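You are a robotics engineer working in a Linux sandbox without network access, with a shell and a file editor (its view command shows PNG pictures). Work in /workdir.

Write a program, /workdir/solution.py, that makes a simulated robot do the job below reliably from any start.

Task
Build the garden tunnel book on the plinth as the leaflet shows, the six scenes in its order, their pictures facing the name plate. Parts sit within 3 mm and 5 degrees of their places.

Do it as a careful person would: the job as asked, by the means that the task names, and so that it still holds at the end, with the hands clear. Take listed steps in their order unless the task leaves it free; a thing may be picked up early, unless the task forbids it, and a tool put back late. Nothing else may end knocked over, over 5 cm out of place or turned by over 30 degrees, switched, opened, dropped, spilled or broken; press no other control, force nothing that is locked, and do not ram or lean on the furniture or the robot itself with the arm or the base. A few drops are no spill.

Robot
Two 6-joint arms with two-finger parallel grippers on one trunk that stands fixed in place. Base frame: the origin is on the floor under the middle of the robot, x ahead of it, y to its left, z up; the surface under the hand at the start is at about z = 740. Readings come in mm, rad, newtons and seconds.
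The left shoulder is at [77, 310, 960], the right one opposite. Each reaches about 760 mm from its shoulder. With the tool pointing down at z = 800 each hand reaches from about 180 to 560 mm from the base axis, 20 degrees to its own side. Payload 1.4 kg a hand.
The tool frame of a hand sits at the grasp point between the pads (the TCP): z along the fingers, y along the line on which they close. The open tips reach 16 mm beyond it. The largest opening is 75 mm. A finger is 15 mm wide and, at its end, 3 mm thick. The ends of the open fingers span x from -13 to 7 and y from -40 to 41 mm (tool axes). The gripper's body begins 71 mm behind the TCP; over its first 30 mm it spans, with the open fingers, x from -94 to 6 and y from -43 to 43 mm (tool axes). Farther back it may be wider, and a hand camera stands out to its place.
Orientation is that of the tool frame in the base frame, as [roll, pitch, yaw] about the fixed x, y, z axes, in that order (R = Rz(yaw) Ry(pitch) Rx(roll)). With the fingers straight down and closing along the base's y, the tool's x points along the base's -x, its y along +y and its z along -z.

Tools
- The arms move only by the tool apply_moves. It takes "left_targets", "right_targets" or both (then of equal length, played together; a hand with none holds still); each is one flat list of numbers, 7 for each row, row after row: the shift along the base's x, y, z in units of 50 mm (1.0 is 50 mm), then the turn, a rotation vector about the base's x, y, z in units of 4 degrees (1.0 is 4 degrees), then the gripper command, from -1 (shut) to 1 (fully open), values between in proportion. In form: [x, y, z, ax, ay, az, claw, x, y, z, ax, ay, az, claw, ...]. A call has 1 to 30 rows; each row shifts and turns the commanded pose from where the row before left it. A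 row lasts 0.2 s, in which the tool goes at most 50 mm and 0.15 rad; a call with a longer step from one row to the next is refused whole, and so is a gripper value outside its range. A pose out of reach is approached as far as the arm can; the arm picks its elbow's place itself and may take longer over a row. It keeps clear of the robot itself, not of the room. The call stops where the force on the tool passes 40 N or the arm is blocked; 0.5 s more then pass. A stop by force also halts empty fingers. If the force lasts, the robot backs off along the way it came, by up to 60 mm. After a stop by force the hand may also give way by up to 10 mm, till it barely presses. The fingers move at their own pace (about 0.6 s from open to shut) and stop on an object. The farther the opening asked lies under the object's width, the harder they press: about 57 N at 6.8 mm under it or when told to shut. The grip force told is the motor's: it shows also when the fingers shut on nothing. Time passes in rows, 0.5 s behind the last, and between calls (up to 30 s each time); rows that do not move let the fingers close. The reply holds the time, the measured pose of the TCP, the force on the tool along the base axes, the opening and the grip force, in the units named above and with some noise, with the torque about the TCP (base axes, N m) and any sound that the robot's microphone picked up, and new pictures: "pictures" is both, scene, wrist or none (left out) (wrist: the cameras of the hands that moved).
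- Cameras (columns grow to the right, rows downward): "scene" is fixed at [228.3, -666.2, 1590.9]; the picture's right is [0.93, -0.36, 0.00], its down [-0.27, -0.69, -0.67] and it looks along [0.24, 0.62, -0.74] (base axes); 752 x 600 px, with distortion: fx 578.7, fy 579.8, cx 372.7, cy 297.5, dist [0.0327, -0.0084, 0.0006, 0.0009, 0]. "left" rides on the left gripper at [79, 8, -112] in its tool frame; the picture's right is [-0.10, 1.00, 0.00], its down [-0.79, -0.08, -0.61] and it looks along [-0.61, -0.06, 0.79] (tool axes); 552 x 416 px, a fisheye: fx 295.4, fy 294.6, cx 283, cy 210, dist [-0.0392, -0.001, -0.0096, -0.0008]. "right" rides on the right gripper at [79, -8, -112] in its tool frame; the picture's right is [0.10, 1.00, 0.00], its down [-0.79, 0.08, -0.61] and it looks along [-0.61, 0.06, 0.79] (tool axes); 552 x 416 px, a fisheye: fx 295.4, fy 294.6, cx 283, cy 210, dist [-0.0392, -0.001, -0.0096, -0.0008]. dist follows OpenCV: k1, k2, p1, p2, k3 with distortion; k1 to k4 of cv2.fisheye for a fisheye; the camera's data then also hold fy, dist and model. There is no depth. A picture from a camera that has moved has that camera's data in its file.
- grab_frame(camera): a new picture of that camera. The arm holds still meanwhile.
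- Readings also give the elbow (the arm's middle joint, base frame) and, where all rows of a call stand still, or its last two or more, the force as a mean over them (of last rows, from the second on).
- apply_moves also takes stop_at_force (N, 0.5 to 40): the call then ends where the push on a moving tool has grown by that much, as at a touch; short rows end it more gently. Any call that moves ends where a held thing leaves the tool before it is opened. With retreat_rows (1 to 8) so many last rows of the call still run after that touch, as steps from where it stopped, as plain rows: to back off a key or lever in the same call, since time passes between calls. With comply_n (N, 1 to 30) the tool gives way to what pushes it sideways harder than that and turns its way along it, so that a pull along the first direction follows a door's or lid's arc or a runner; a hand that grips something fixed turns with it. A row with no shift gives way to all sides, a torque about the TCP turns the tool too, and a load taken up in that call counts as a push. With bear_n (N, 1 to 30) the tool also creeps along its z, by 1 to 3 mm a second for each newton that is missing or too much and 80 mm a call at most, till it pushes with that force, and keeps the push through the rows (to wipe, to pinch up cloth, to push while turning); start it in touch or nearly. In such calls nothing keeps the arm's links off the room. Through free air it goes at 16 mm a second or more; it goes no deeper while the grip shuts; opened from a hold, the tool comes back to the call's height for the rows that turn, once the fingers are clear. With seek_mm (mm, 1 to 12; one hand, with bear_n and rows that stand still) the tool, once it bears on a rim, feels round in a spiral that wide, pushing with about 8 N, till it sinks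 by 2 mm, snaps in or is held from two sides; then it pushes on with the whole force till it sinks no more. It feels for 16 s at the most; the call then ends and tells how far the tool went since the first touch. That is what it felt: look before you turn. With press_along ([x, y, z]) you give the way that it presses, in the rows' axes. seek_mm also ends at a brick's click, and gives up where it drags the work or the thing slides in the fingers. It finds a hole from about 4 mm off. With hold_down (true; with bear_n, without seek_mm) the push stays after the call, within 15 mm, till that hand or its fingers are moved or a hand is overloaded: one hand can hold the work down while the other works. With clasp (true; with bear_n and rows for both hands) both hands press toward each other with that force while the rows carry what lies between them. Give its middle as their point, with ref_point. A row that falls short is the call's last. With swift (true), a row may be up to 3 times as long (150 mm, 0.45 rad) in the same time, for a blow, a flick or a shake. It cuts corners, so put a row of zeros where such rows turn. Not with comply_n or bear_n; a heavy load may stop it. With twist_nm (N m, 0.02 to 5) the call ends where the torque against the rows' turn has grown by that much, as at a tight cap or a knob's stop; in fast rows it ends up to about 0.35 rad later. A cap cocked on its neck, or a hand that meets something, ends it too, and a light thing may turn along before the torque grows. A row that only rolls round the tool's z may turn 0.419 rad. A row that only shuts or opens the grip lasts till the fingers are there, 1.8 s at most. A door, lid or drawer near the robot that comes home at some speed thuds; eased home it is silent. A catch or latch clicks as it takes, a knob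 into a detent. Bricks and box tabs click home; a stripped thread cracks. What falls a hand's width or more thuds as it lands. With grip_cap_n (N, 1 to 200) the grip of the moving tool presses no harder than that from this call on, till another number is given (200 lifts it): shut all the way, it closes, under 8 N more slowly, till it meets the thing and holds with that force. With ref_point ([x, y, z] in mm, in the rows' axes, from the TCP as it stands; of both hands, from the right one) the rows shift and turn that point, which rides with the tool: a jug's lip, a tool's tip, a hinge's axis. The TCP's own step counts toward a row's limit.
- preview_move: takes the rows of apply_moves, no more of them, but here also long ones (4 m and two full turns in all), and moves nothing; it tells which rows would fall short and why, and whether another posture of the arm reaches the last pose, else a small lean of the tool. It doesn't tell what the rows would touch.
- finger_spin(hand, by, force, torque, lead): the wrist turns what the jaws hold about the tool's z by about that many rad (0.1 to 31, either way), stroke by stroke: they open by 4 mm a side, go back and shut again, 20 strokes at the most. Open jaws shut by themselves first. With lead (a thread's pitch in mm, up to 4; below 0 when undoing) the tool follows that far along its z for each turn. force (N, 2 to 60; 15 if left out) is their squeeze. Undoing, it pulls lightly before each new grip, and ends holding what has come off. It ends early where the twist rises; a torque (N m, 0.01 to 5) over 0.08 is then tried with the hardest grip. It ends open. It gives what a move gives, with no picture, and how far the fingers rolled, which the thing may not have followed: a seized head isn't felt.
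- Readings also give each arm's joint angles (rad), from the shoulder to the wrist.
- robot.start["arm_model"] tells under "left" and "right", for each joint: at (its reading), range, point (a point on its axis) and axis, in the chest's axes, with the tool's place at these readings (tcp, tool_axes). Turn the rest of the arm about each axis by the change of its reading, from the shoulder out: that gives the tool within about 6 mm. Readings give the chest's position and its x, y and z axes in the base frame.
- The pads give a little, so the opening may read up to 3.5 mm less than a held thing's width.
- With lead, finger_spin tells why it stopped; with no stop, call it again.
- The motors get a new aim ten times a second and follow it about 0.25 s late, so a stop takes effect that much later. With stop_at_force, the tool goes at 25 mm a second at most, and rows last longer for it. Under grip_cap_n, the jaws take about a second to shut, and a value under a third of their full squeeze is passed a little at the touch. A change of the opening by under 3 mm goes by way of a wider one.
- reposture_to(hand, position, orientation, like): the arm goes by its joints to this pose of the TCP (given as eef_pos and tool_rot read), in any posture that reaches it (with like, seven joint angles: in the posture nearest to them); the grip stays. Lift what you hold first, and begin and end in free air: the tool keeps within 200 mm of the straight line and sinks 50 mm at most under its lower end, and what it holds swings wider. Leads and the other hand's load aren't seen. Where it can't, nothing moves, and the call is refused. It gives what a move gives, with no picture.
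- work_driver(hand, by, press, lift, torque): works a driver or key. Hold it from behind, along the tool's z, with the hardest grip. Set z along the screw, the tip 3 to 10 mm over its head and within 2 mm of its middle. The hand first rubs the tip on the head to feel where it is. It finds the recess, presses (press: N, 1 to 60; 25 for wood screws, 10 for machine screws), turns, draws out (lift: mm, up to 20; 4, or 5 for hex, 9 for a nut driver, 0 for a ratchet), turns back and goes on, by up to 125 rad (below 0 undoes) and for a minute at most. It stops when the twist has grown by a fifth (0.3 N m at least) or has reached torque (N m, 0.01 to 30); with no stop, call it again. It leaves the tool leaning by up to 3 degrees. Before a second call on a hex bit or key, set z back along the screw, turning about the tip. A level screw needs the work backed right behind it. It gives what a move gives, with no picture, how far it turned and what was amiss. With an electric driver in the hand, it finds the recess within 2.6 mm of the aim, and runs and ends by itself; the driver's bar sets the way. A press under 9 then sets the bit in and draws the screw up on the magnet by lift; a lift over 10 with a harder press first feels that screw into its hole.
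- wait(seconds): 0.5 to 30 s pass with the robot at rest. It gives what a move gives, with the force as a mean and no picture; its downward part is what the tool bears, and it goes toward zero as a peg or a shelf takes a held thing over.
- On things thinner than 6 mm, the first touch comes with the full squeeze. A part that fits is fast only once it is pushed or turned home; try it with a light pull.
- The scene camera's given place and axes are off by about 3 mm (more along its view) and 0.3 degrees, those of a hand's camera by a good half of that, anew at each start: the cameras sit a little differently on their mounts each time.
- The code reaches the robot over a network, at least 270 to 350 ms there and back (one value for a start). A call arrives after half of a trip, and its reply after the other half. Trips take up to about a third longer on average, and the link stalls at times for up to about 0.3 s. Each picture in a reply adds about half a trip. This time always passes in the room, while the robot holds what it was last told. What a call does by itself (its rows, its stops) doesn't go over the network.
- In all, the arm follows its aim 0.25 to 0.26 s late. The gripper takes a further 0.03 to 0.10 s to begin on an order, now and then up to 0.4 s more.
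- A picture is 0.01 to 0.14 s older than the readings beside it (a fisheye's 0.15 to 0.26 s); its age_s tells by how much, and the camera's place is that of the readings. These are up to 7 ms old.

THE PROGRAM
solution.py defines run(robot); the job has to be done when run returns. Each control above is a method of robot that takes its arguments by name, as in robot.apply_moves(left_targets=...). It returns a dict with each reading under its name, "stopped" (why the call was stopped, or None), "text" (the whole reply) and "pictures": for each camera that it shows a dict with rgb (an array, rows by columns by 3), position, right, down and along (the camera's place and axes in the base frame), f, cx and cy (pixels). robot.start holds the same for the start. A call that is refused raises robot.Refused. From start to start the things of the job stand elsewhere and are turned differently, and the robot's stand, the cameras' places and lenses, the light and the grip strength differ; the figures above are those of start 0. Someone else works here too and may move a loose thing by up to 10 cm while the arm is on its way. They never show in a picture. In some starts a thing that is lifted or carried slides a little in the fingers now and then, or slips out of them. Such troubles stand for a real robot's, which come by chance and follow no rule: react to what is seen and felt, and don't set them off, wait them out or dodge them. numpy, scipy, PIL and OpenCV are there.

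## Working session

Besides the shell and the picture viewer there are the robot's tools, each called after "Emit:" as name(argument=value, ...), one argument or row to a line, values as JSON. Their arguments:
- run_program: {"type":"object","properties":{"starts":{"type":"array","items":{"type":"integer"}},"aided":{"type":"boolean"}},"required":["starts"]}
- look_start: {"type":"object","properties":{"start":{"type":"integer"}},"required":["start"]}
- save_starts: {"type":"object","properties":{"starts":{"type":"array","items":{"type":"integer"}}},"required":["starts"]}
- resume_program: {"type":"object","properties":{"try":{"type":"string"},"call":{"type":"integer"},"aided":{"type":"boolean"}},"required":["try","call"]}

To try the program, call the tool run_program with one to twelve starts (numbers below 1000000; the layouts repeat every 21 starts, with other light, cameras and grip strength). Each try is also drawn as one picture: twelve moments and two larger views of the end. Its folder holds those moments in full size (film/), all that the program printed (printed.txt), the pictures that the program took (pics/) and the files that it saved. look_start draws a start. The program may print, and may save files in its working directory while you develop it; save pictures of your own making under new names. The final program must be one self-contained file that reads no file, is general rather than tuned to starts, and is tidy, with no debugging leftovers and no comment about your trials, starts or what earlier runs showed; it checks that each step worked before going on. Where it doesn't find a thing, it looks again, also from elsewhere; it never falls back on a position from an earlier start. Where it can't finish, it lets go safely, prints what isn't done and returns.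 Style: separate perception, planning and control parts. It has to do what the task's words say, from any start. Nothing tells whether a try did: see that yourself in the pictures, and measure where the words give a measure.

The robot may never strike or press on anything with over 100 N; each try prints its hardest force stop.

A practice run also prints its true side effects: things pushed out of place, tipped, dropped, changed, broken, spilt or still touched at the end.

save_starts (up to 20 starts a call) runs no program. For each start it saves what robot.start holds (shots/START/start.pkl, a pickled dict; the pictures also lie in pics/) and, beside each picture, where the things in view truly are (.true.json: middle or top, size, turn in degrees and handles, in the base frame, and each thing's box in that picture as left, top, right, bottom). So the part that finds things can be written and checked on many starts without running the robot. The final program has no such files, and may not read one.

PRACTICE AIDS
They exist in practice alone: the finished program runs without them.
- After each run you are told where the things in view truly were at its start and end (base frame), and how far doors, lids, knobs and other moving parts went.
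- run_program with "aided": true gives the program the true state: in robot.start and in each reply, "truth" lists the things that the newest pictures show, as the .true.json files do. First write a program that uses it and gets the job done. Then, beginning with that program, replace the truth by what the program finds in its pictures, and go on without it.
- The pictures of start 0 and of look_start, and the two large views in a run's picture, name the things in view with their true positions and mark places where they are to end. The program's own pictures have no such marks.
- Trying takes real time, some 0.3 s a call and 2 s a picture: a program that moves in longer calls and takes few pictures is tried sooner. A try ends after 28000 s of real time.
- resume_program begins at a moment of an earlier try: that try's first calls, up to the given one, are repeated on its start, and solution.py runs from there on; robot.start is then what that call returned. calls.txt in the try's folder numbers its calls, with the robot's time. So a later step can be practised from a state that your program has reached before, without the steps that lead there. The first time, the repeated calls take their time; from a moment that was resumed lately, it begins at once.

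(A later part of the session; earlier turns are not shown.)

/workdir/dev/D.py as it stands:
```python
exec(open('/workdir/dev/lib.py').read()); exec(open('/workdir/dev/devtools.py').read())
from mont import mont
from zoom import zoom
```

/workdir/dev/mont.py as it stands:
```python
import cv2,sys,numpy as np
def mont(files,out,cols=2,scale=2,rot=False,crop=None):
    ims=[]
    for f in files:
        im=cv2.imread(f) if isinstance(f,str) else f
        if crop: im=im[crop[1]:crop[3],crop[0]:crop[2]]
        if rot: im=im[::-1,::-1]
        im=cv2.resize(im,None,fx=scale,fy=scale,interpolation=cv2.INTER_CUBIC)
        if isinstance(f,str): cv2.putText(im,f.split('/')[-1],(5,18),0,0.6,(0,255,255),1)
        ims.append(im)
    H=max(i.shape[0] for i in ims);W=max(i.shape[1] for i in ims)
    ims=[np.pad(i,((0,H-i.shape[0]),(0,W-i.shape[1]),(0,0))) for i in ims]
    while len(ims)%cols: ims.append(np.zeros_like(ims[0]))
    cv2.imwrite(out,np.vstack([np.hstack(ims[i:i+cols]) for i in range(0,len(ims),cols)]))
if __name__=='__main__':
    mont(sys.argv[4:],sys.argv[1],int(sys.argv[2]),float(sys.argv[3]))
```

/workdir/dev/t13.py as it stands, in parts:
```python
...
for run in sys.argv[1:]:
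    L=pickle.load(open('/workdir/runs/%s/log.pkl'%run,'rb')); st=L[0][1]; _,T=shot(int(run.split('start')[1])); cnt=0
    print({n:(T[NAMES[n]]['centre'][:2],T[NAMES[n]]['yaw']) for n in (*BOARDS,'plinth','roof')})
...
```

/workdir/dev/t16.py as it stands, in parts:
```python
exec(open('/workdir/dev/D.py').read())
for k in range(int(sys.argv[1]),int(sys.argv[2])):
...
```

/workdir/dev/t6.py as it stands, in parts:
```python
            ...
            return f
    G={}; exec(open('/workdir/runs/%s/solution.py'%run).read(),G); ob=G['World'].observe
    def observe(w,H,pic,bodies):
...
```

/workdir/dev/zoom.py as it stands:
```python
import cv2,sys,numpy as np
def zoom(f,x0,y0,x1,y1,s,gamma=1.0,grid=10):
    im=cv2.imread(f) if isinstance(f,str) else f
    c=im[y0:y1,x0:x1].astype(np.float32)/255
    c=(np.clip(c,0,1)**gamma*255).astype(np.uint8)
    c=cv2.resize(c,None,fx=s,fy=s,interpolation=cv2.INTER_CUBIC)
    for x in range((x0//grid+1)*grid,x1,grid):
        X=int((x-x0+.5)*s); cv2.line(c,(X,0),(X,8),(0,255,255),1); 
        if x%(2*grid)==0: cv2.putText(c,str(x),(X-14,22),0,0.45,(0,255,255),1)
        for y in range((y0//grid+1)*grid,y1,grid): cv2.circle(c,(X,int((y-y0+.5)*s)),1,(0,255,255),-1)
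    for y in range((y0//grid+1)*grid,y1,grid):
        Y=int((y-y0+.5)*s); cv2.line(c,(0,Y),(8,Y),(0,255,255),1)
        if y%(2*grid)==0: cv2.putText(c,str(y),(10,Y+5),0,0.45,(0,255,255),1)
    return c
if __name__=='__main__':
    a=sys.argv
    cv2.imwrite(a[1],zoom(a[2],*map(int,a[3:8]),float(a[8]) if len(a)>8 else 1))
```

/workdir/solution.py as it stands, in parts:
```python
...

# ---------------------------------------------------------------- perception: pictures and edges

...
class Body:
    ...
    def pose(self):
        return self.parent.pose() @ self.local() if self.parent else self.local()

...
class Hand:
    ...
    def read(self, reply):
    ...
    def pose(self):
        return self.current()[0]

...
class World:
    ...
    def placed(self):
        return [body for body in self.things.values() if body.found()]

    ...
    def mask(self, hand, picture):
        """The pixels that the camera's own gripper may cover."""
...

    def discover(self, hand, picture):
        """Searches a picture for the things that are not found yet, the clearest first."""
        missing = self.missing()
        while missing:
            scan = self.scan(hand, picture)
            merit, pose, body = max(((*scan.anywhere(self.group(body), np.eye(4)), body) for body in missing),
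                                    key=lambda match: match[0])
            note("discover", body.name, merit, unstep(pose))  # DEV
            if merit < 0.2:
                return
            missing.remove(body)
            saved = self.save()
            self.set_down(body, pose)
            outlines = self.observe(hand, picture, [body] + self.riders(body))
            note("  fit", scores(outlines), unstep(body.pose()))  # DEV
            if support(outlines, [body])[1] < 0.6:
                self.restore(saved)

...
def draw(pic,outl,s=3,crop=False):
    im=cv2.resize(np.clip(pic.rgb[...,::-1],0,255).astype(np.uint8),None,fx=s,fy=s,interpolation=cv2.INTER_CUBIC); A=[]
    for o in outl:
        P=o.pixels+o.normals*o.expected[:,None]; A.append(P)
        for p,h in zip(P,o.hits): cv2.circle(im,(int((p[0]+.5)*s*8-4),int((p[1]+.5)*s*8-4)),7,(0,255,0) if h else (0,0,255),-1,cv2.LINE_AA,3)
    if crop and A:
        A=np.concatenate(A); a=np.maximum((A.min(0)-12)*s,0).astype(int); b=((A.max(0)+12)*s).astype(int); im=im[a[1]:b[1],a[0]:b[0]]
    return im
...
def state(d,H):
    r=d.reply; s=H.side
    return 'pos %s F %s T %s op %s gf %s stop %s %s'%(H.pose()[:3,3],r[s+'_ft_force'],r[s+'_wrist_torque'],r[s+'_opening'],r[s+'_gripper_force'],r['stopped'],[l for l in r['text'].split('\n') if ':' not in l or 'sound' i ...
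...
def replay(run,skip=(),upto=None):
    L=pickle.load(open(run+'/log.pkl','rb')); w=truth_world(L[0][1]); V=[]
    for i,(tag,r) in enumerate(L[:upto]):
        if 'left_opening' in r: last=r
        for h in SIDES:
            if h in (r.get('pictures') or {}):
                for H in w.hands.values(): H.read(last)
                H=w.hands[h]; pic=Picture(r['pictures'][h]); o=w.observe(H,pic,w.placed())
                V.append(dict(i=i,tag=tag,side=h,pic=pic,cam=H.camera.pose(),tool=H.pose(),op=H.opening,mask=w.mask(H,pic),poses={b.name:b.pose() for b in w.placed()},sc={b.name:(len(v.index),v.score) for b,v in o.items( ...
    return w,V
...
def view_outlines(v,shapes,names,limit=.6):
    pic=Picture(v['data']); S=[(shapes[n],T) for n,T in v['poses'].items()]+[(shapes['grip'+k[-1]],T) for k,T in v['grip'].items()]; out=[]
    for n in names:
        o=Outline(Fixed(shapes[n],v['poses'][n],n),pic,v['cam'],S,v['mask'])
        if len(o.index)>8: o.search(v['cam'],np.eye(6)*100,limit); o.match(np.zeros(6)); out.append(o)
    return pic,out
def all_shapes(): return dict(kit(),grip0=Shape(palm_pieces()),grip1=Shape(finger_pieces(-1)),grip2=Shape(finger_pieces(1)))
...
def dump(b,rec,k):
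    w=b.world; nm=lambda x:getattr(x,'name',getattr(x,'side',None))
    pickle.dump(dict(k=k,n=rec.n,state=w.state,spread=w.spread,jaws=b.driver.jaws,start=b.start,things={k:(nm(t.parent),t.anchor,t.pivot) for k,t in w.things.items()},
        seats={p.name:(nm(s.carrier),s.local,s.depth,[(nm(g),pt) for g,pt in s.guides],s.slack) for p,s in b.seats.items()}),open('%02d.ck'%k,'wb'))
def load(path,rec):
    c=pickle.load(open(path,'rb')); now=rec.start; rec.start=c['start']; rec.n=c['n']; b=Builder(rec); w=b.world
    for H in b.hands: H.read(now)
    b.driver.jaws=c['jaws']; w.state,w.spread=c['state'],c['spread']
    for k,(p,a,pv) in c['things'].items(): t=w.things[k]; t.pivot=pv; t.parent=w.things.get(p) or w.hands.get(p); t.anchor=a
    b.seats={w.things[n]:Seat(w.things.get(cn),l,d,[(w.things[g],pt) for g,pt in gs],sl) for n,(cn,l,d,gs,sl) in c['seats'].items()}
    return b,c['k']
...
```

```bash
cd /workdir; for s in 63 66 68 78; do echo "### $s"; awk '/^== step 5/,/offset/' runs/014_start$s/printed.txt | cut -c1-250 | head -24; done
```

```text
### 63
== step 5 call 91 t 166.7 real 247 cpu 26
take blue left flip 180 tilt 5 lean -9
   second guess wall board 81.28 0.05 1230.97 0.78
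   look l wall board BL 822/80 blue 110/95 yell 253/76 gree 233/64 pink 153/76 f 56/83 f 61/83
   aim [-2.94 -9.89 33.68]
   look l wall board BL 712/80 blue 103/92 yell 262/70 gree 243/62 pink 162/69 f 56/94 f 63/68
   aim [-0.3  -1.33 22.1 ]
   look l wall board BL 644/66 blue 112/83 yell 274/61 gree 264/67 pink 227/69 f 56/82 f 62/72
   aim [1.28 0.63 4.29]
   REPLY l t 181.90 F [-33.1   4.7   1.1] miss [ 1.5  0.3 -1.1 -0.1 -0.  -0.6] op 2.10 [] None
   shut 2.10
   REPLY l t 183.20 F [ 0.   0.2 -0.4] miss [ -3.2  -0.3 -11.9  -0.5   0.6  -0.3] op 2.10 ['stops so far: 1, the hardest at 40 N', 'stopped in row 3 (left hand): the force on the tool passed its limit at 40 N (the readings are from after the stop); t
the left arm has stopped: stopped in row 3 (left hand): the force on the tool passed its limit at 40 N (the readings are from after the stop); the commanded pose is now the measured one; trying again
   REPLY r t 188.60 F [ 2.3 -0.7 -0.3] miss [ 1.3  1.8 -0.4  0.2 -0.3  0.2] op 75.00 ['stops so far: 1, the hardest at 40 N'] None
   REPLY l t 195.00 F [ 2.  -3.9 -0.4] miss [-0.2  2.2  0.8 -0.3  0.1  0.5] op 1.60 ['stops so far: 1, the hardest at 40 N'] None
   REPLY r t 198.60 F [ 1.4 -0.2  1.7] miss [-1.8 -0.9 -1.5 -0.4  0.3 -0.3] op 75.00 ['stops so far: 1, the hardest at 40 N'] None
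   look r blue plin 333/83 BL 169/61 BR 80/93 W1 148/85 W2 101/70 blue 106/80 yell 51/89 gree 28/50 purp 40/90 pink 47/65 crea 29/68 f 92/59 f 90/76
   look l blue plin 242/98 BL 200/71 BR 112/90 W1 565/92 W2 266/82 blue 65/90 yell 36/87 gree 70/61 pink 19/100
  offset 1.62 13.29 [ 1.49 -1.37 13.29  0.24  1.03  0.32] in hand [-0.58  0.08  1.33  0.14  0.89 -0.09]
### 66
== step 5 call 88 t 158.4 real 237 cpu 23
take blue left flip 180 tilt 5 lean -13
   look l wall board BL 909/84 blue 101/99 yell 227/76 gree 223/79 pink 97/85 f 56/91 f 69/60
   aim [ 1.14 -5.96 40.76]
   look l wall board BL 790/83 blue 106/99 yell 264/81 gree 255/72 pink 120/88 f 56/92 f 71/53
   aim [ 1.37 -2.97 20.27]
   look l wall board BL 667/74 blue 112/94 yell 273/78 gree 276/73 pink 135/69 f 56/94 f 72/53
   aim [ 1.73 -0.06  2.55]
   shut 1.80
   look l blue BL 671/6 blue 72/70 yell 264/19 gree 251/8 pink 146/7
   look r blue plin 328/91 cres 10/61 BL 149/29 BR 257/95 W1 124/83 W2 114/75 blue 143/74 purp 83/97 crea 45/80 f 91/64 f 75/60
   look l blue plin 209/99 BL 257/9 BR 157/87 W1 568/93 W2 218/79 blue 67/84 yell 43/40 gree 93/27 pink 29/33 crea 7/57
  offset 2.15 12.25 [ 2.14 -0.86 12.25 -0.18  0.08  0.37] in hand [ 0.7   0.07  3.55  0.12  0.26 -0.14]
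### 68
== step 5 call 94 t 163.6 real 263 cpu 25
take blue left flip 180 tilt 10 lean -10
   look l wall board BL 777/90 blue 109/95 yell 265/81 gree 245/79 pink 150/78 f 56/96 f 80/77
   aim [ 1.17 -4.53 36.18]
   look l wall board BL 854/80 blue 104/98 yell 267/70 gree 259/77 pink 171/83 f 56/96 f 80/80
   aim [ 0.86 -0.37 25.8 ]
   look l wall board BL 926/71 blue 121/81 yell 262/83 gree 287/76 pink 243/85 f 56/87 f 58/94
   aim [ 1.16 -1.03 -1.23]
   shut 1.90
   look l blue BL 737/15 blue 77/67 yell 269/26 gree 260/13 pink 184/3
   look r blue plin 332/95 roof 160/72 cres 24/63 BL 146/22 BR 318/97 W1 121/88 W2 124/83 blue 145/86 gree 38/24 purp 84/94 crea 40/39 f 93/69 f 74/77
   look l blue plin 119/100 roof 39/86 BL 51/31 BR 337/87 W1 589/95 W2 220/84 blue 75/84 purp 47/90 crea 63/80
  offset 2.24 12.22 [ 1.03 -2.14 12.22 -0.54 -0.04  0.13] in hand [-1.16  0.    1.74  0.25  0.17  0.02]
### 78
== step 5 call 89 t 156.5 real 249 cpu 26
take blue left flip 180 tilt 30 lean 0
   look l wall board BL 720/88 blue 111/92 yell 280/84 gree 278/55 pink 241/80 f 82/92 f 62/100
   aim [ 0.5  -2.   39.89]
   look l wall board BL 904/85 blue 106/67 yell 275/84 gree 228/61 pink 242/86 f 82/92 f 62/100
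   aim [-0.84 -0.12 -0.07]
   shut 1.50
   look l blue BL 804/79 blue 83/86 yell 271/85 gree 228/62 pink 243/87
   look r blue plin 364/91 BL 239/81 BR 213/99 W1 184/88 W2 502/93 blue 129/66 yell 12/85 gree 5/55 purp 86/97 pink 40/77 crea 37/53 f 92/67 f 89/66
   look l blue plin 56/100 roof 186/89 cres 23/64 BR 343/88 W1 697/92 W2 164/95 blue 74/82 purp 70/94 crea 69/76
  offset 2.42 16.44 [ 2.41 -0.45 16.44 -0.2  -0.11  0.47] in hand [ 0.81 -0.05  2.44  0.2  -0.   -0.11]
```

```bash
cd /workdir; awk '/^== step 10/,/NOT DONE/' runs/014_start78/printed.txt | cut -c1-250 | head -14; echo; awk '/^== step 9/,/offset/' runs/014_start64/printed.txt | cut -c1-250 | head -24; echo;  awk '/^== step 0/,/^== step 2/' runs/014_start64/printed.txt | cut -c1-250; cat > dev/R.py <<'E'
exec(open('/workdir/dev/D.py').read())
import os,io,contextlib
def views(run,force=False):
    """replays a run with its own program; one record for each picture"""
    d='/workdir/runs/'+run; L=pickle.load(open(d+'/log.pkl','rb'))
    if force or not os.path.exists(d+'/views.pkl'):
        class Fake:
            Refused=Exception; start=L[0][1]; i=0
            def __getattr__(s,k):
                def f(**kw):
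                    s.i+=1; assert L[s.i][1]['call']==k; return L[s.i][1]
                return f
        G={}; exec(open(d+'/solution.py').read(),G); fk=Fake(); VV={}; G['Rec'].save=lambda s:None
        def snapshot(w,H): return dict(cam=H.camera.pose(),tool=H.pose(),poses={b.name:b.pose() for b in w.placed()},held={b.name:b.parent.side for b in w.placed() if hasattr(b.parent,'side')},parents={b.name:getattr(b.parent,'name',None) for b in w.placed()},
            grip={'%s%d'%(h.side,k):b.pose() for h in w.hands.values() for k,b in enumerate([h]+h.fingers)},errors=w.state[H.rows].copy(),foot=w.state[H.foot.rows].copy(),joints=H.joints.copy())
        def hook(name):
            old=getattr(G['World'],name)
            def f(w,H,pic,*a):
                v=VV.setdefault(fk.i,dict(i=fk.i,n=L[fk.i][1]['n'],tag=L[fk.i][0],side=H.side,before=snapshot(w,H),mask=np.packbits(w.mask(H,pic)))); r=old(w,H,pic,*a); v.update(snapshot(w,H)); return r
            setattr(G['World'],name,f)
        for n in ('survey','track','discover'): hook(n)
        cwd=os.getcwd(); os.makedirs('/tmp/x',exist_ok=True); os.chdir('/tmp/x')
        try:
            with contextlib.redirect_stdout(io.StringIO()): G['run'](fk)
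        except Exception as e: print(run,repr(e),fk.i)
        os.chdir(cwd); pickle.dump(list(VV.values()),open(d+'/views.pkl','wb'))
    V=pickle.load(open(d+'/views.pkl','rb'))
    for v in V: v['data']=L[v['i']][1]['pictures'][v['side']]; v['mask']=np.unpackbits(v['mask']).reshape(416,552)>0
    return V,L
SH=all_shapes()
def show(v,before=False,s=2,names=None):
    u=dict(v,**v['before']) if before else v; pic,out=view_outlines(u,SH,names or list(u['poses'])); im=np.ascontiguousarray(draw(pic,out,s)[::-1,::-1]); cv2.putText(im,'%d %s%s'%(v['n'],v['side'],' before'*before),(10,30),0,1,(0,255,255),2); return im
E
cd dev; (for s in 64 78; do python -c "
exec(open('R.py').read()); views('014_start$s')" & done; wait)
```

```text
== step 10 call 234 t 397.7 real 623 cpu 56
take cream right flip 0 tilt 5 lean 7
   second guess roof board 3.79 0.00 85.51 0.10
   look r roof board plin 171/14 roof 410/5 BR 551/0 crea 238/1 f 63/84 f 56/94
the cream is not where it was; trying again
take cream right flip 0 tilt 5 lean 7
   second guess roof board 3.67 0.00 235.46 0.27
   look r roof board plin 104/32 roof 427/7 cres 8/0 BR 559/0 crea 196/0 f 63/98 f 56/96
the cream is not where it was; trying again
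take cream right flip 0 tilt 5 lean 7
   look r roof board plin 180/87 roof 413/79 BR 560/48 crea 207/75 f 61/98 f 56/92
   aim [-1.11 -1.12 40.56]
   REPLY r t 424.20 F [ 0.7  1.1 -1.9] miss [-14.   -4.9  -6.   -1.3   3.3   0.1] op 21.10 [] None
   second guess roof board 16.83 0.02 43.67 0.07

== step 9 call 205 t 348.2 real 554 cpu 47
take pink left flip 0 tilt 10 lean 5
   second guess wall board 4.86 0.00 595.31 0.60
   look l wall board plin 79/49 BL 891/57 W1 55/16 pink 97/81 f 56/98 f 65/100
   aim [ 9.67  5.43 43.73]
   second guess wall board 130.05 0.11 981.70 0.90
   look l wall board plin 68/41 BL 938/93 W1 32/56 pink 146/71 f 55/98 f 64/89
   aim [ -3.77 -11.28  17.11]
   look l wall board plin 63/54 BL 988/92 W1 43/64 pink 163/64 f 56/98 f 65/100
   aim [-3.99 -3.13 23.23]
   REPLY l t 361.20 F [-8.1 -0.5 -0.3] miss [-0.6  0.7  1.7  0.2 -0.3 -0.1] op 20.50 [] None
   look l wall board plin 58/44 BL 944/87 W1 39/55 pink 253/66 f 56/98 f 64/99
   aim [-0.85  0.13  2.48]
   REPLY l t 365.70 F [-8.3  0.1 -0.4] miss [-3.5 -0.7 -0.4 -0.1  0.7  0.2] op 1.20 [] None
   shut 1.20
   look l pink plin 63/78 BL 947/93 W1 48/65 pink 125/64
   look r pink plin 269/85 roof 110/98 cres 31/72 BL 301/78 BR 422/99 W1 136/88 W2 153/90 yell 63/51 gree 120/45 purp 155/72 pink 255/83 crea 93/48 f 93/73 f 73/76
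   look l pink plin 50/64 roof 16/84 BR 301/95 W1 265/88 W2 339/87 blue 77/2 yell 183/63 gree 116/56 purp 67/89 pink 122/73 crea 71/83
  offset 1.53 15.91 [ 0.73 -1.17 15.91 -0.37 -0.5  -0.45] in hand [-0.25  0.1   1.41 -0.14  0.2   0.36]

== step 0 call 0 t 0.0 real 0 cpu 1
   view l f 72/75 f 76/72
discover plinth 0.55 [ 346.   84.  740.   -0.   -0. -102.]
  fit plin 329/99 [ 371.96   85.37  740.     -0.      0.   -103.69]
discover wall board 0.24 [554. 384. 740.  -0.  -0. -90.]
  fit BL 505/99 W1 100/73 blue 100/79 yell 194/74 gree 120/74 pink 179/82 [551.81 386.97 740.     0.    -0.   -91.53]
discover roof board 0.08 [ 554. -164.  740.   -0.   -0.  -90.]
   view l plin 195/100 BL 568/96 W1 455/89 W2 478/87 blue 12/85 yell 221/55 gree 249/75 pink 101/91 f 72/75 f 76/72
discover roof board 0.25 [ 562. -168.  740.   -0.   -0.  -90.]
  fit BR 294/98 cres 19/74 purp 51/90 crea 58/80 [ 562.09 -167.41  740.     -0.     -0.    -89.89]
discover roof 0.11 [ 498. -300.  740.    0.    0.   39.]
   view l plin 199/99 cres 28/74 BR 429/90 purp 109/95 crea 34/61 f 72/76 f 75/70
discover roof 0.64 [ 486. -284.  740.    0.    0.   36.]
  fit roof 194/83 [ 481.92 -277.44  746.01   -0.44    0.51   33.98]
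   view r plin 172/91 roof 567/73 cres 40/86 BR 510/81 crea 65/50 f 76/72 f 72/69
   view r plin 51/98 roof 514/71 cres 47/64 BL 46/84 BR 441/90 purp 158/67 crea 86/84 f 76/72 f 72/76
   view r plin 350/97 cres 10/46 BL 338/75 BR 479/98 blue 4/100 yell 8/76 gree 22/48 purp 193/82 pink 7/89 crea 183/80 f 76/73 f 71/74
== step 1 call 13 t 35.1 real 60 cpu 12
drag left flip 0 tilt 0 lean 0 12 [324.48   0.   739.97  -0.     0.01 -48.59]
   second guess plinth 1.00 0.00 249.54 0.91
   look l plinth plin 273/91 roof 146/91 cres 14/61 BL 572/95 BR 238/99 blue 92/91 yell 120/94 gree 175/58 purp 65/93 pink 96/85 f 54/90 f 61/75
the plinth has been moved; trying again
drag left flip 0 tilt 0 lean 0 12 [324.48   0.   739.98   0.     0.   -48.59]
   second guess plinth 188.99 0.43 399.32 0.84
   look l plinth plin 473/84 roof 74/97 cres 14/87 BL 727/96 BR 467/94 blue 41/93 yell 153/61 gree 185/71 purp 89/95 pink 118/77 crea 80/76 f 54/87 f 62/71
   aim [-4.69 -0.77 23.07]
   look l plinth plin 456/86 roof 51/99 cres 15/92 BL 702/96 BR 453/93 blue 37/97 yell 121/60 gree 154/67 purp 83/94 pink 107/74 crea 83/70 f 55/87 f 62/69
   aim [-0.79 -0.99 12.29]
   look l plinth plin 459/85 roof 29/99 cres 17/93 BL 682/97 BR 441/92 blue 37/86 yell 96/61 gree 126/64 purp 80/97 pink 92/77 crea 85/66 f 43/86 f 60/58
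   aim [ 0.24 -0.67  1.46]
   shut 16.50
   REPLY l t 57.60 F [-3.1  0.1 -8.6] miss [ 0.1  0.2 -9.   0.1  0.1 -0. ] op 16.50 [] None
   drag 172.72 54.46 [-0.14 -0.19  9.04 -0.08 -0.1   0.  ] 16.50
   REPLY l t 64.50 F [ 3.   1.2 -8.1] miss [12.5 21.4  2.5  2.1 -1.  -5.3] op 16.50 [] None
   REPLY l t 66.00 F [ 3.4  1.8 -6.2] miss [ 2.   9.7  2.4  2.5 -1.3 -0.4] op 16.50 [] None
   drag 11.60 0.10 [-2.13 -9.88  6.59 -2.54  1.16  0.39] 16.50
   drag 2.70 0.92 [ -1.38 -11.72   5.6   -2.94   0.97  -0.51] 16.50
   REPLY l t 68.60 F [ 0.6 -1.1  5.3] miss [-1.6 -9.9  4.8 -2.6  0.7 -0.3] op 16.50 [] None
   look l plinth plin 446/94 BR 355/98 purp 112/95 crea 84/56 f 56/98 f 59/98
   dragged [325.31   5.26 740.    -0.01   0.01 -46.98] 1.02
== step 2 call 31 t 71.8 real 113 cpu 16
```

```bash
cd /workdir; ls; ls src dev runs | head -100; wc -l src/*.py
```

```text
dev
pics
runs
shots
solution.py
src
start0
dev:
D.py
R.py
__pycache__
base.py
build.py
cal10.pkl
cal7.pkl
cfg.py
ctl.py
devtools.py
dims.py
e1.py
e2.py
e3.py
e4.py
e5.py
geo.py
kin.py
lib.py
lv.pkl
m1.py
m2.py
m3.py
m4.py
m5.py
m6.py
mont.py
src_v1
sub.py
t1.py
t10.py
t11.py
t12.py
t13.py
t14.py
t15.py
t16.py
t2.py
t3.py
t4.py
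t5.py
t6.py
t7.py
t8.py
t9.py
tab.py
v
views10.pkl
zoom.py

runs:
002_start1
004_start10
005_start7
006_start10
007_start10
008_start10
009_start10
010_start10
011_start10
012_start42
012_start44
012_start57
013_start42
014_start63
014_start64
014_start66
014_start68
014_start71
014_start78

src:
a_geometry.py
b_models.py
c_perception.py
d_world.py
f_planning.py
g_control.py
h_job.py
  131 src/a_geometry.py
  124 src/b_models.py
  269 src/c_perception.py
  319 src/d_world.py
  312 src/f_planning.py
  105 src/g_control.py
  268 src/h_job.py
 1528 total
```

```bash
cd /workdir; cat src/a_geometry.py src/b_models.py
```

```text
"""Builds the garden tunnel book: two walls, six scenes, the roof and the crest.

Perception keeps one estimate of all parts and of both arms' errors, and corrects it by
fitting the parts' edges to each picture. Planning picks grips that the arms can reach.
Control moves the hands by that estimate. Lengths are in mm, angles in degrees, joints in rad.
"""
import functools
import itertools

import cv2
import numpy as np
from scipy.spatial import ConvexHull
from scipy.spatial.transform import Rotation

SIDES = ("left", "right")
TABLE = 740.0


# ---------------------------------------------------------------- geometry

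def frame(rot=np.eye(3), pos=(0, 0, 0)):
    pose = np.eye(4)
    pose[:3, :3], pose[:3, 3] = rot, pos
    return pose


def shift(x=0.0, y=0.0, z=0.0):
    return frame(pos=(x, y, z))


def step(six):
    """The pose of a shift and a rotation vector."""
    return frame(cv2.Rodrigues(np.radians(np.asarray(six[3:], float)))[0], six[:3])


def unstep(pose):
    return np.r_[pose[:3, 3], Rotation.from_matrix(pose[:3, :3]).as_rotvec(degrees=True)]


def turn(x=0.0, y=0.0, z=0.0):
    return step((0, 0, 0, x, y, z))


def inv(pose):
    return frame(pose[:3, :3].T, -pose[:3, :3].T @ pose[:3, 3])


def apply(pose, points):
    return np.asarray(points, float) @ pose[:3, :3].T + pose[:3, 3]


def skew(v):
    return np.array([[0, -v[2], v[1]], [v[2], 0, -v[0]], [-v[1], v[0], 0]])


def adjoint(pose):
    """Turns a small motion given in a pose's own axes into one of the base frame."""
    rot = pose[:3, :3]
    return np.block([[rot, np.radians(skew(pose[:3, 3]) @ rot)], [np.zeros((3, 3)), rot]])


def gap(a, b):
    """Distance and angle between two poses."""
    six = unstep(inv(a) @ b)
    return np.linalg.norm(six[:3]), np.linalg.norm(six[3:])


def blend(a, b, share):
    six = unstep(inv(a) @ b)
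    return a @ step(six * share)


def heading(pose):
    return np.degrees(np.arctan2(pose[1, 0], pose[0, 0]))


def level(pose):
    """The pose on the table that lies under this one."""
    return shift(*pose[:2, 3], TABLE) @ turn(z=heading(pose))


DOWN = turn(y=180)


class Arm:
    """Kinematics of one arm as its motors read it."""
    WRIST = (-45, 0, -166)
    SHOULDER, UPPER, FORE, LINK, BEND = 20.0, 264.0, 252.2, 74.1, 0.2402
    MOVING = [0, 1, 3, 4, 5, 6]

    def __init__(self, model, chest):
        self.at, self.range, points, axes = (
            np.array(model[key], float)[self.MOVING] for key in ("at", "range", "point", "axis"))
        self.points = points + chest
        self.axes = axes / np.linalg.norm(axes, axis=1, keepdims=True)
        self.base = self.points[0]
        self.tool = frame(Rotation.from_matrix(np.transpose(model["tool_axes"])).as_matrix(),
                          np.add(model["tcp"], chest))

    def chain(self, joints):
        """The tool's pose, and a point and the direction of each joint's axis."""
        pose, points, axes = np.eye(4), [], []
        for point, axis, angle in zip(self.points, self.axes, joints - self.at):
            points.append(apply(pose, point))
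            axes.append(pose[:3, :3] @ axis)
            rot = cv2.Rodrigues(axis * angle)[0]
            pose = pose @ frame(rot, point - rot @ point)
        return pose @ self.tool, np.array(points), np.array(axes)

    def solve(self, pose):
        """Joint angles for a pose of the tool, and how far they stay from their limits."""
        hand = self.axes[0, 2]
        wrist = apply(pose, self.WRIST) - self.base
        swing = np.arctan2(wrist[1], wrist[0])
        out = np.array([np.cos(swing), np.sin(swing), 0])
        across = np.array([-out[1], out[0], 0])
        along = pose[:3, 2]
        lean = np.arcsin(np.clip(along @ across, -1, 1))
        pitch = np.arctan2(along @ out, along[2]) % (2 * np.pi)
        far = wrist @ out - self.SHOULDER - self.LINK * np.sin(pitch)
        high = wrist[2] + self.base[2] - self.points[1, 2] - self.LINK * np.cos(pitch)
        span = (far ** 2 + high ** 2 - self.UPPER ** 2 - self.FORE ** 2) / (2 * self.UPPER * self.FORE)
        elbow = np.arccos(np.clip(span, -1, 1))
        lift = np.arctan2(far, high) - np.arctan2(self.FORE * np.sin(elbow),
                                                  self.UPPER + self.FORE * np.cos(elbow))
        unrolled = skew(across) @ along
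        roll = np.arctan2(skew(unrolled) @ pose[:3, 0] @ along, unrolled @ pose[:3, 0])
        bend = elbow + self.BEND
        joints = np.array([hand * swing, lift, bend, pitch - lift - bend, np.pi / 2 - hand * lean, hand * roll])
        room = min((joints - self.range[:, 0]).min(), (self.range[:, 1] - joints).min(), 2 * (0.98 - span))
        return joints, room


# ---------------------------------------------------------------- the kit: shapes made of convex pieces

COLOURS = dict(   # of faces that look up, in a light in which the table has its colour
    table=(135, 160, 135), board=(100, 105, 98), rim=(186, 172, 112), holder=(178, 145, 90),
    wood=(102, 77, 51), brass=(250, 222, 86), slot=(25, 14, 7), wall=(235, 242, 205),
    groove=(80, 74, 54), roof=(85, 132, 85), ridge=(4, 12, 3), gold=(290, 236, 86),
    blue=(180, 248, 264), yellow=(248, 210, 62), green=(136, 204, 110), purple=(164, 130, 194),
    pink=(304, 184, 202), cream=(340, 336, 262), fence=(300, 340, 260), card=(148, 146, 112),
    gripper=(30, 30, 26))
WALLS = ("first wall", "second wall")
SCENES = ("blue", "yellow", "green", "purple", "pink", "cream")   # from the back to the name plate
BOARDS = {   # where each board's holders are, and what stands in them
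    "wall board": {"first wall": (-50, 0), "second wall": (-105.3, 0),
                   "green": (70, -66), "yellow": (70, -22), "pink": (70, 22), "blue": (70, 66)},
    "roof board": {"purple": (-72.3, -43.5), "cream": (-72.3, 22.5), "crest": (58.2, 65.8)}}
BOARD_TOP, HOLDER_FLOOR = 6.7, 8.7


def corners(*spans):
    return list(itertools.product(*spans))


def both(half, middle=0):
    return middle - half, middle + half


def box(colour, xs, ys, zs):
    return colour, corners(xs, ys, zs)


def sheet(colour, outline, half):
    return colour, [(x, y, z) for x, z in outline for y in both(half)]


def plinth_pieces():
    """The name plate is on the side of -y."""
    return [box("wood", both(79.75), both(63.65), (1.65, 12)), box("wood", both(74), both(60), (12, 26)),
            box("brass", both(30), (-60.5, -60), (14.5, 24.5)),
            *(box("slot", both(4, x), both(40), (25, 26.02)) for x in both(53))]


def wall_pieces():
    """A plate with a foot below, a tab on top and flared grooves on the side of +x."""
    grooves = (np.arange(6) - 2.5) * 16
    lows = [(-50, -48)] + [(y + 1.6, y + 4) for y in grooves]
    highs = [(y - 1.6, y - 4) for y in grooves] + [(50, 48)]
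    return [box("wall", both(4), both(50), (14, 90)),
            ("wall", corners(both(4), both(20), (90, 96)) + corners(both(2.1), both(17.6), (100,))),
            ("wall", corners(both(4), both(39.5), (3, 14)) + corners(both(2), both(38), (0,))),
            *(("wall", corners((4, 11), (low[0], high[0]), (14, 81.4)) + corners((4, 11), (low[1], high[1]), (86,)))
              for low, high in zip(lows, highs)),
            *(box("groove", (4, 10.95), both(1.6, y), (14, 77.4)) for y in grooves)]


def roof_pieces():
    """A plate with six windows, two slots for the tabs and a slotted ridge."""
    plates = [(both(40.2), both(15))]
    for s in (-1, 1):
        plates += [(both(40.2), (s * 46.9, s * 54)), ((s * 40.2, s * 48.4), both(54)), ((s * 57.4, s * 66), both(54))]
        for t in (-1, 1):
            plates += [((s * 48.4, s * 57.4), (t * 20.6, t * 54)), ((s * 12.4, s * 15.5), (t * 15, t * 46.9))]
    return [box("roof", both(31.8), both(12), (6, 22)), box("ridge", both(15.3), both(2.35), (21, 22.02)),
            *(box("roof", xs, ys, (0, 6)) for xs, ys in plates)]


def board_pieces(name):
    pieces = [box("board", both(130), both(95), (BOARD_TOP - 0.3, BOARD_TOP)),
              box("rim", both(130), both(95), (0, BOARD_TOP - 0.3))]
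    for part, (x, y) in BOARDS[name].items():
        long, wide, top = (9.7, 46, 23) if part in WALLS else (54.7, 7.6, 17.3) if part in SCENES else (21.8, 8.1, 19)
        pieces.append(box("holder", both(long, x), both(wide, y), (BOARD_TOP, top)))
    return pieces


def scene_pieces(colour):
    """A frame with its cut-outs; the picture is on the side of -y."""
    sill = dict(blue=73.6, yellow=32, green=21, purple=16.5, pink=11, cream=10)[colour]
    outlines = [[(-45.5, 0), (-48, 2.5), (-48, sill), (48, sill), (48, 2.5), (45.5, 0)]]
    if colour != "blue":
        outlines += [corners(xs, zs) for xs, zs in
                     (((-48, -37), (sill, 73.6)), ((37, 48), (sill, 73.6)), (both(37), (67, 73.6)))]
    borders = dict(
        purple=[[(-22, 16.5), (-27, 23)], [(-27, 23), (-20, 31), (-27, 41)],
                [(-27, 41), (-18.5, 49), (-24, 58.5)], [(-24, 58.5), (-13, 67)]],
        pink=[[(23, 11), (28, 18)], [(28, 18), (21, 27), (29, 37)],
              [(29, 37), (22, 47), (28, 57)], [(28, 57), (17, 67)]],
        cream=[[(s * x, z) for x, z in edge] for s in (-1, 1)
               for edge in ([(36.9, 44), (29, 60)], [(29, 60), (12, 67)])])
    outlines += [edge + [(37 * np.sign(x), z) for x, z in (edge[0], edge[-1])] for edge in borders.get(colour, [])]
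    if colour == "yellow":
        outlines.append([(-20, 32), (-20, 42), (-6, 56), (8, 42), (8, 32)])
    pickets = [[(x - 2.5, 21), (x - 2.5, 30.5), (x, 33), (x + 2.5, 30.5), (x + 2.5, 21)] for x in range(-33, 34, 11)]
    return ([sheet(colour, outline, 1.1) for outline in outlines]
            + [sheet("fence", outline, 1.1) for outline in pickets if colour == "green"])


def crest_pieces():
    head = [(s * x, z) for s in (-1, 1) for x, z in ((14.7, 17.5), (23.4, 26.5), (17.3, 41.3))] + [(0, 47)]
    return [("gold", corners(both(14.7), both(2), (2, 17.5)) + corners(both(13), both(1.3), (0,))),
            sheet("gold", head, 2)]


def finger_pieces(sign):
    """One finger from its tip upward; its pad lies in the plane y = 0."""
    cuts = [(15, 5.75, -6.5, 0.1, 0.1, 2.8), (-12.8, 6.7, -28.4, 0.45, 0.45, 7.0),
            (-51, 7.0, -66, 2.8, 4.1, 22.5), (-66, 7.0, -96, 3.7, 4.1, 24.5)]
    rings = [[(front, sign * a, z), (back, sign * b, z), *corners((front, back), (sign * thick,), (z,))]
             for z, front, back, a, b, thick in cuts]
    return [("gripper", low + high) for low, high in zip(rings, rings[1:])]


def palm_pieces():
    return [box("gripper", (-96, 7), both(46), (-101, -57))]


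def kit():
    """The shape of each thing on the table, by name."""
    shapes = {"plinth": Shape(plinth_pieces()), "roof": Shape(roof_pieces()), "crest": Shape(crest_pieces())}
    shapes.update({name: Shape(board_pieces(name)) for name in BOARDS})
    shapes.update({name: Shape(wall_pieces()) for name in WALLS})
    shapes.update({name: Shape(scene_pieces(name), back="card") for name in SCENES})
    return shapes
```

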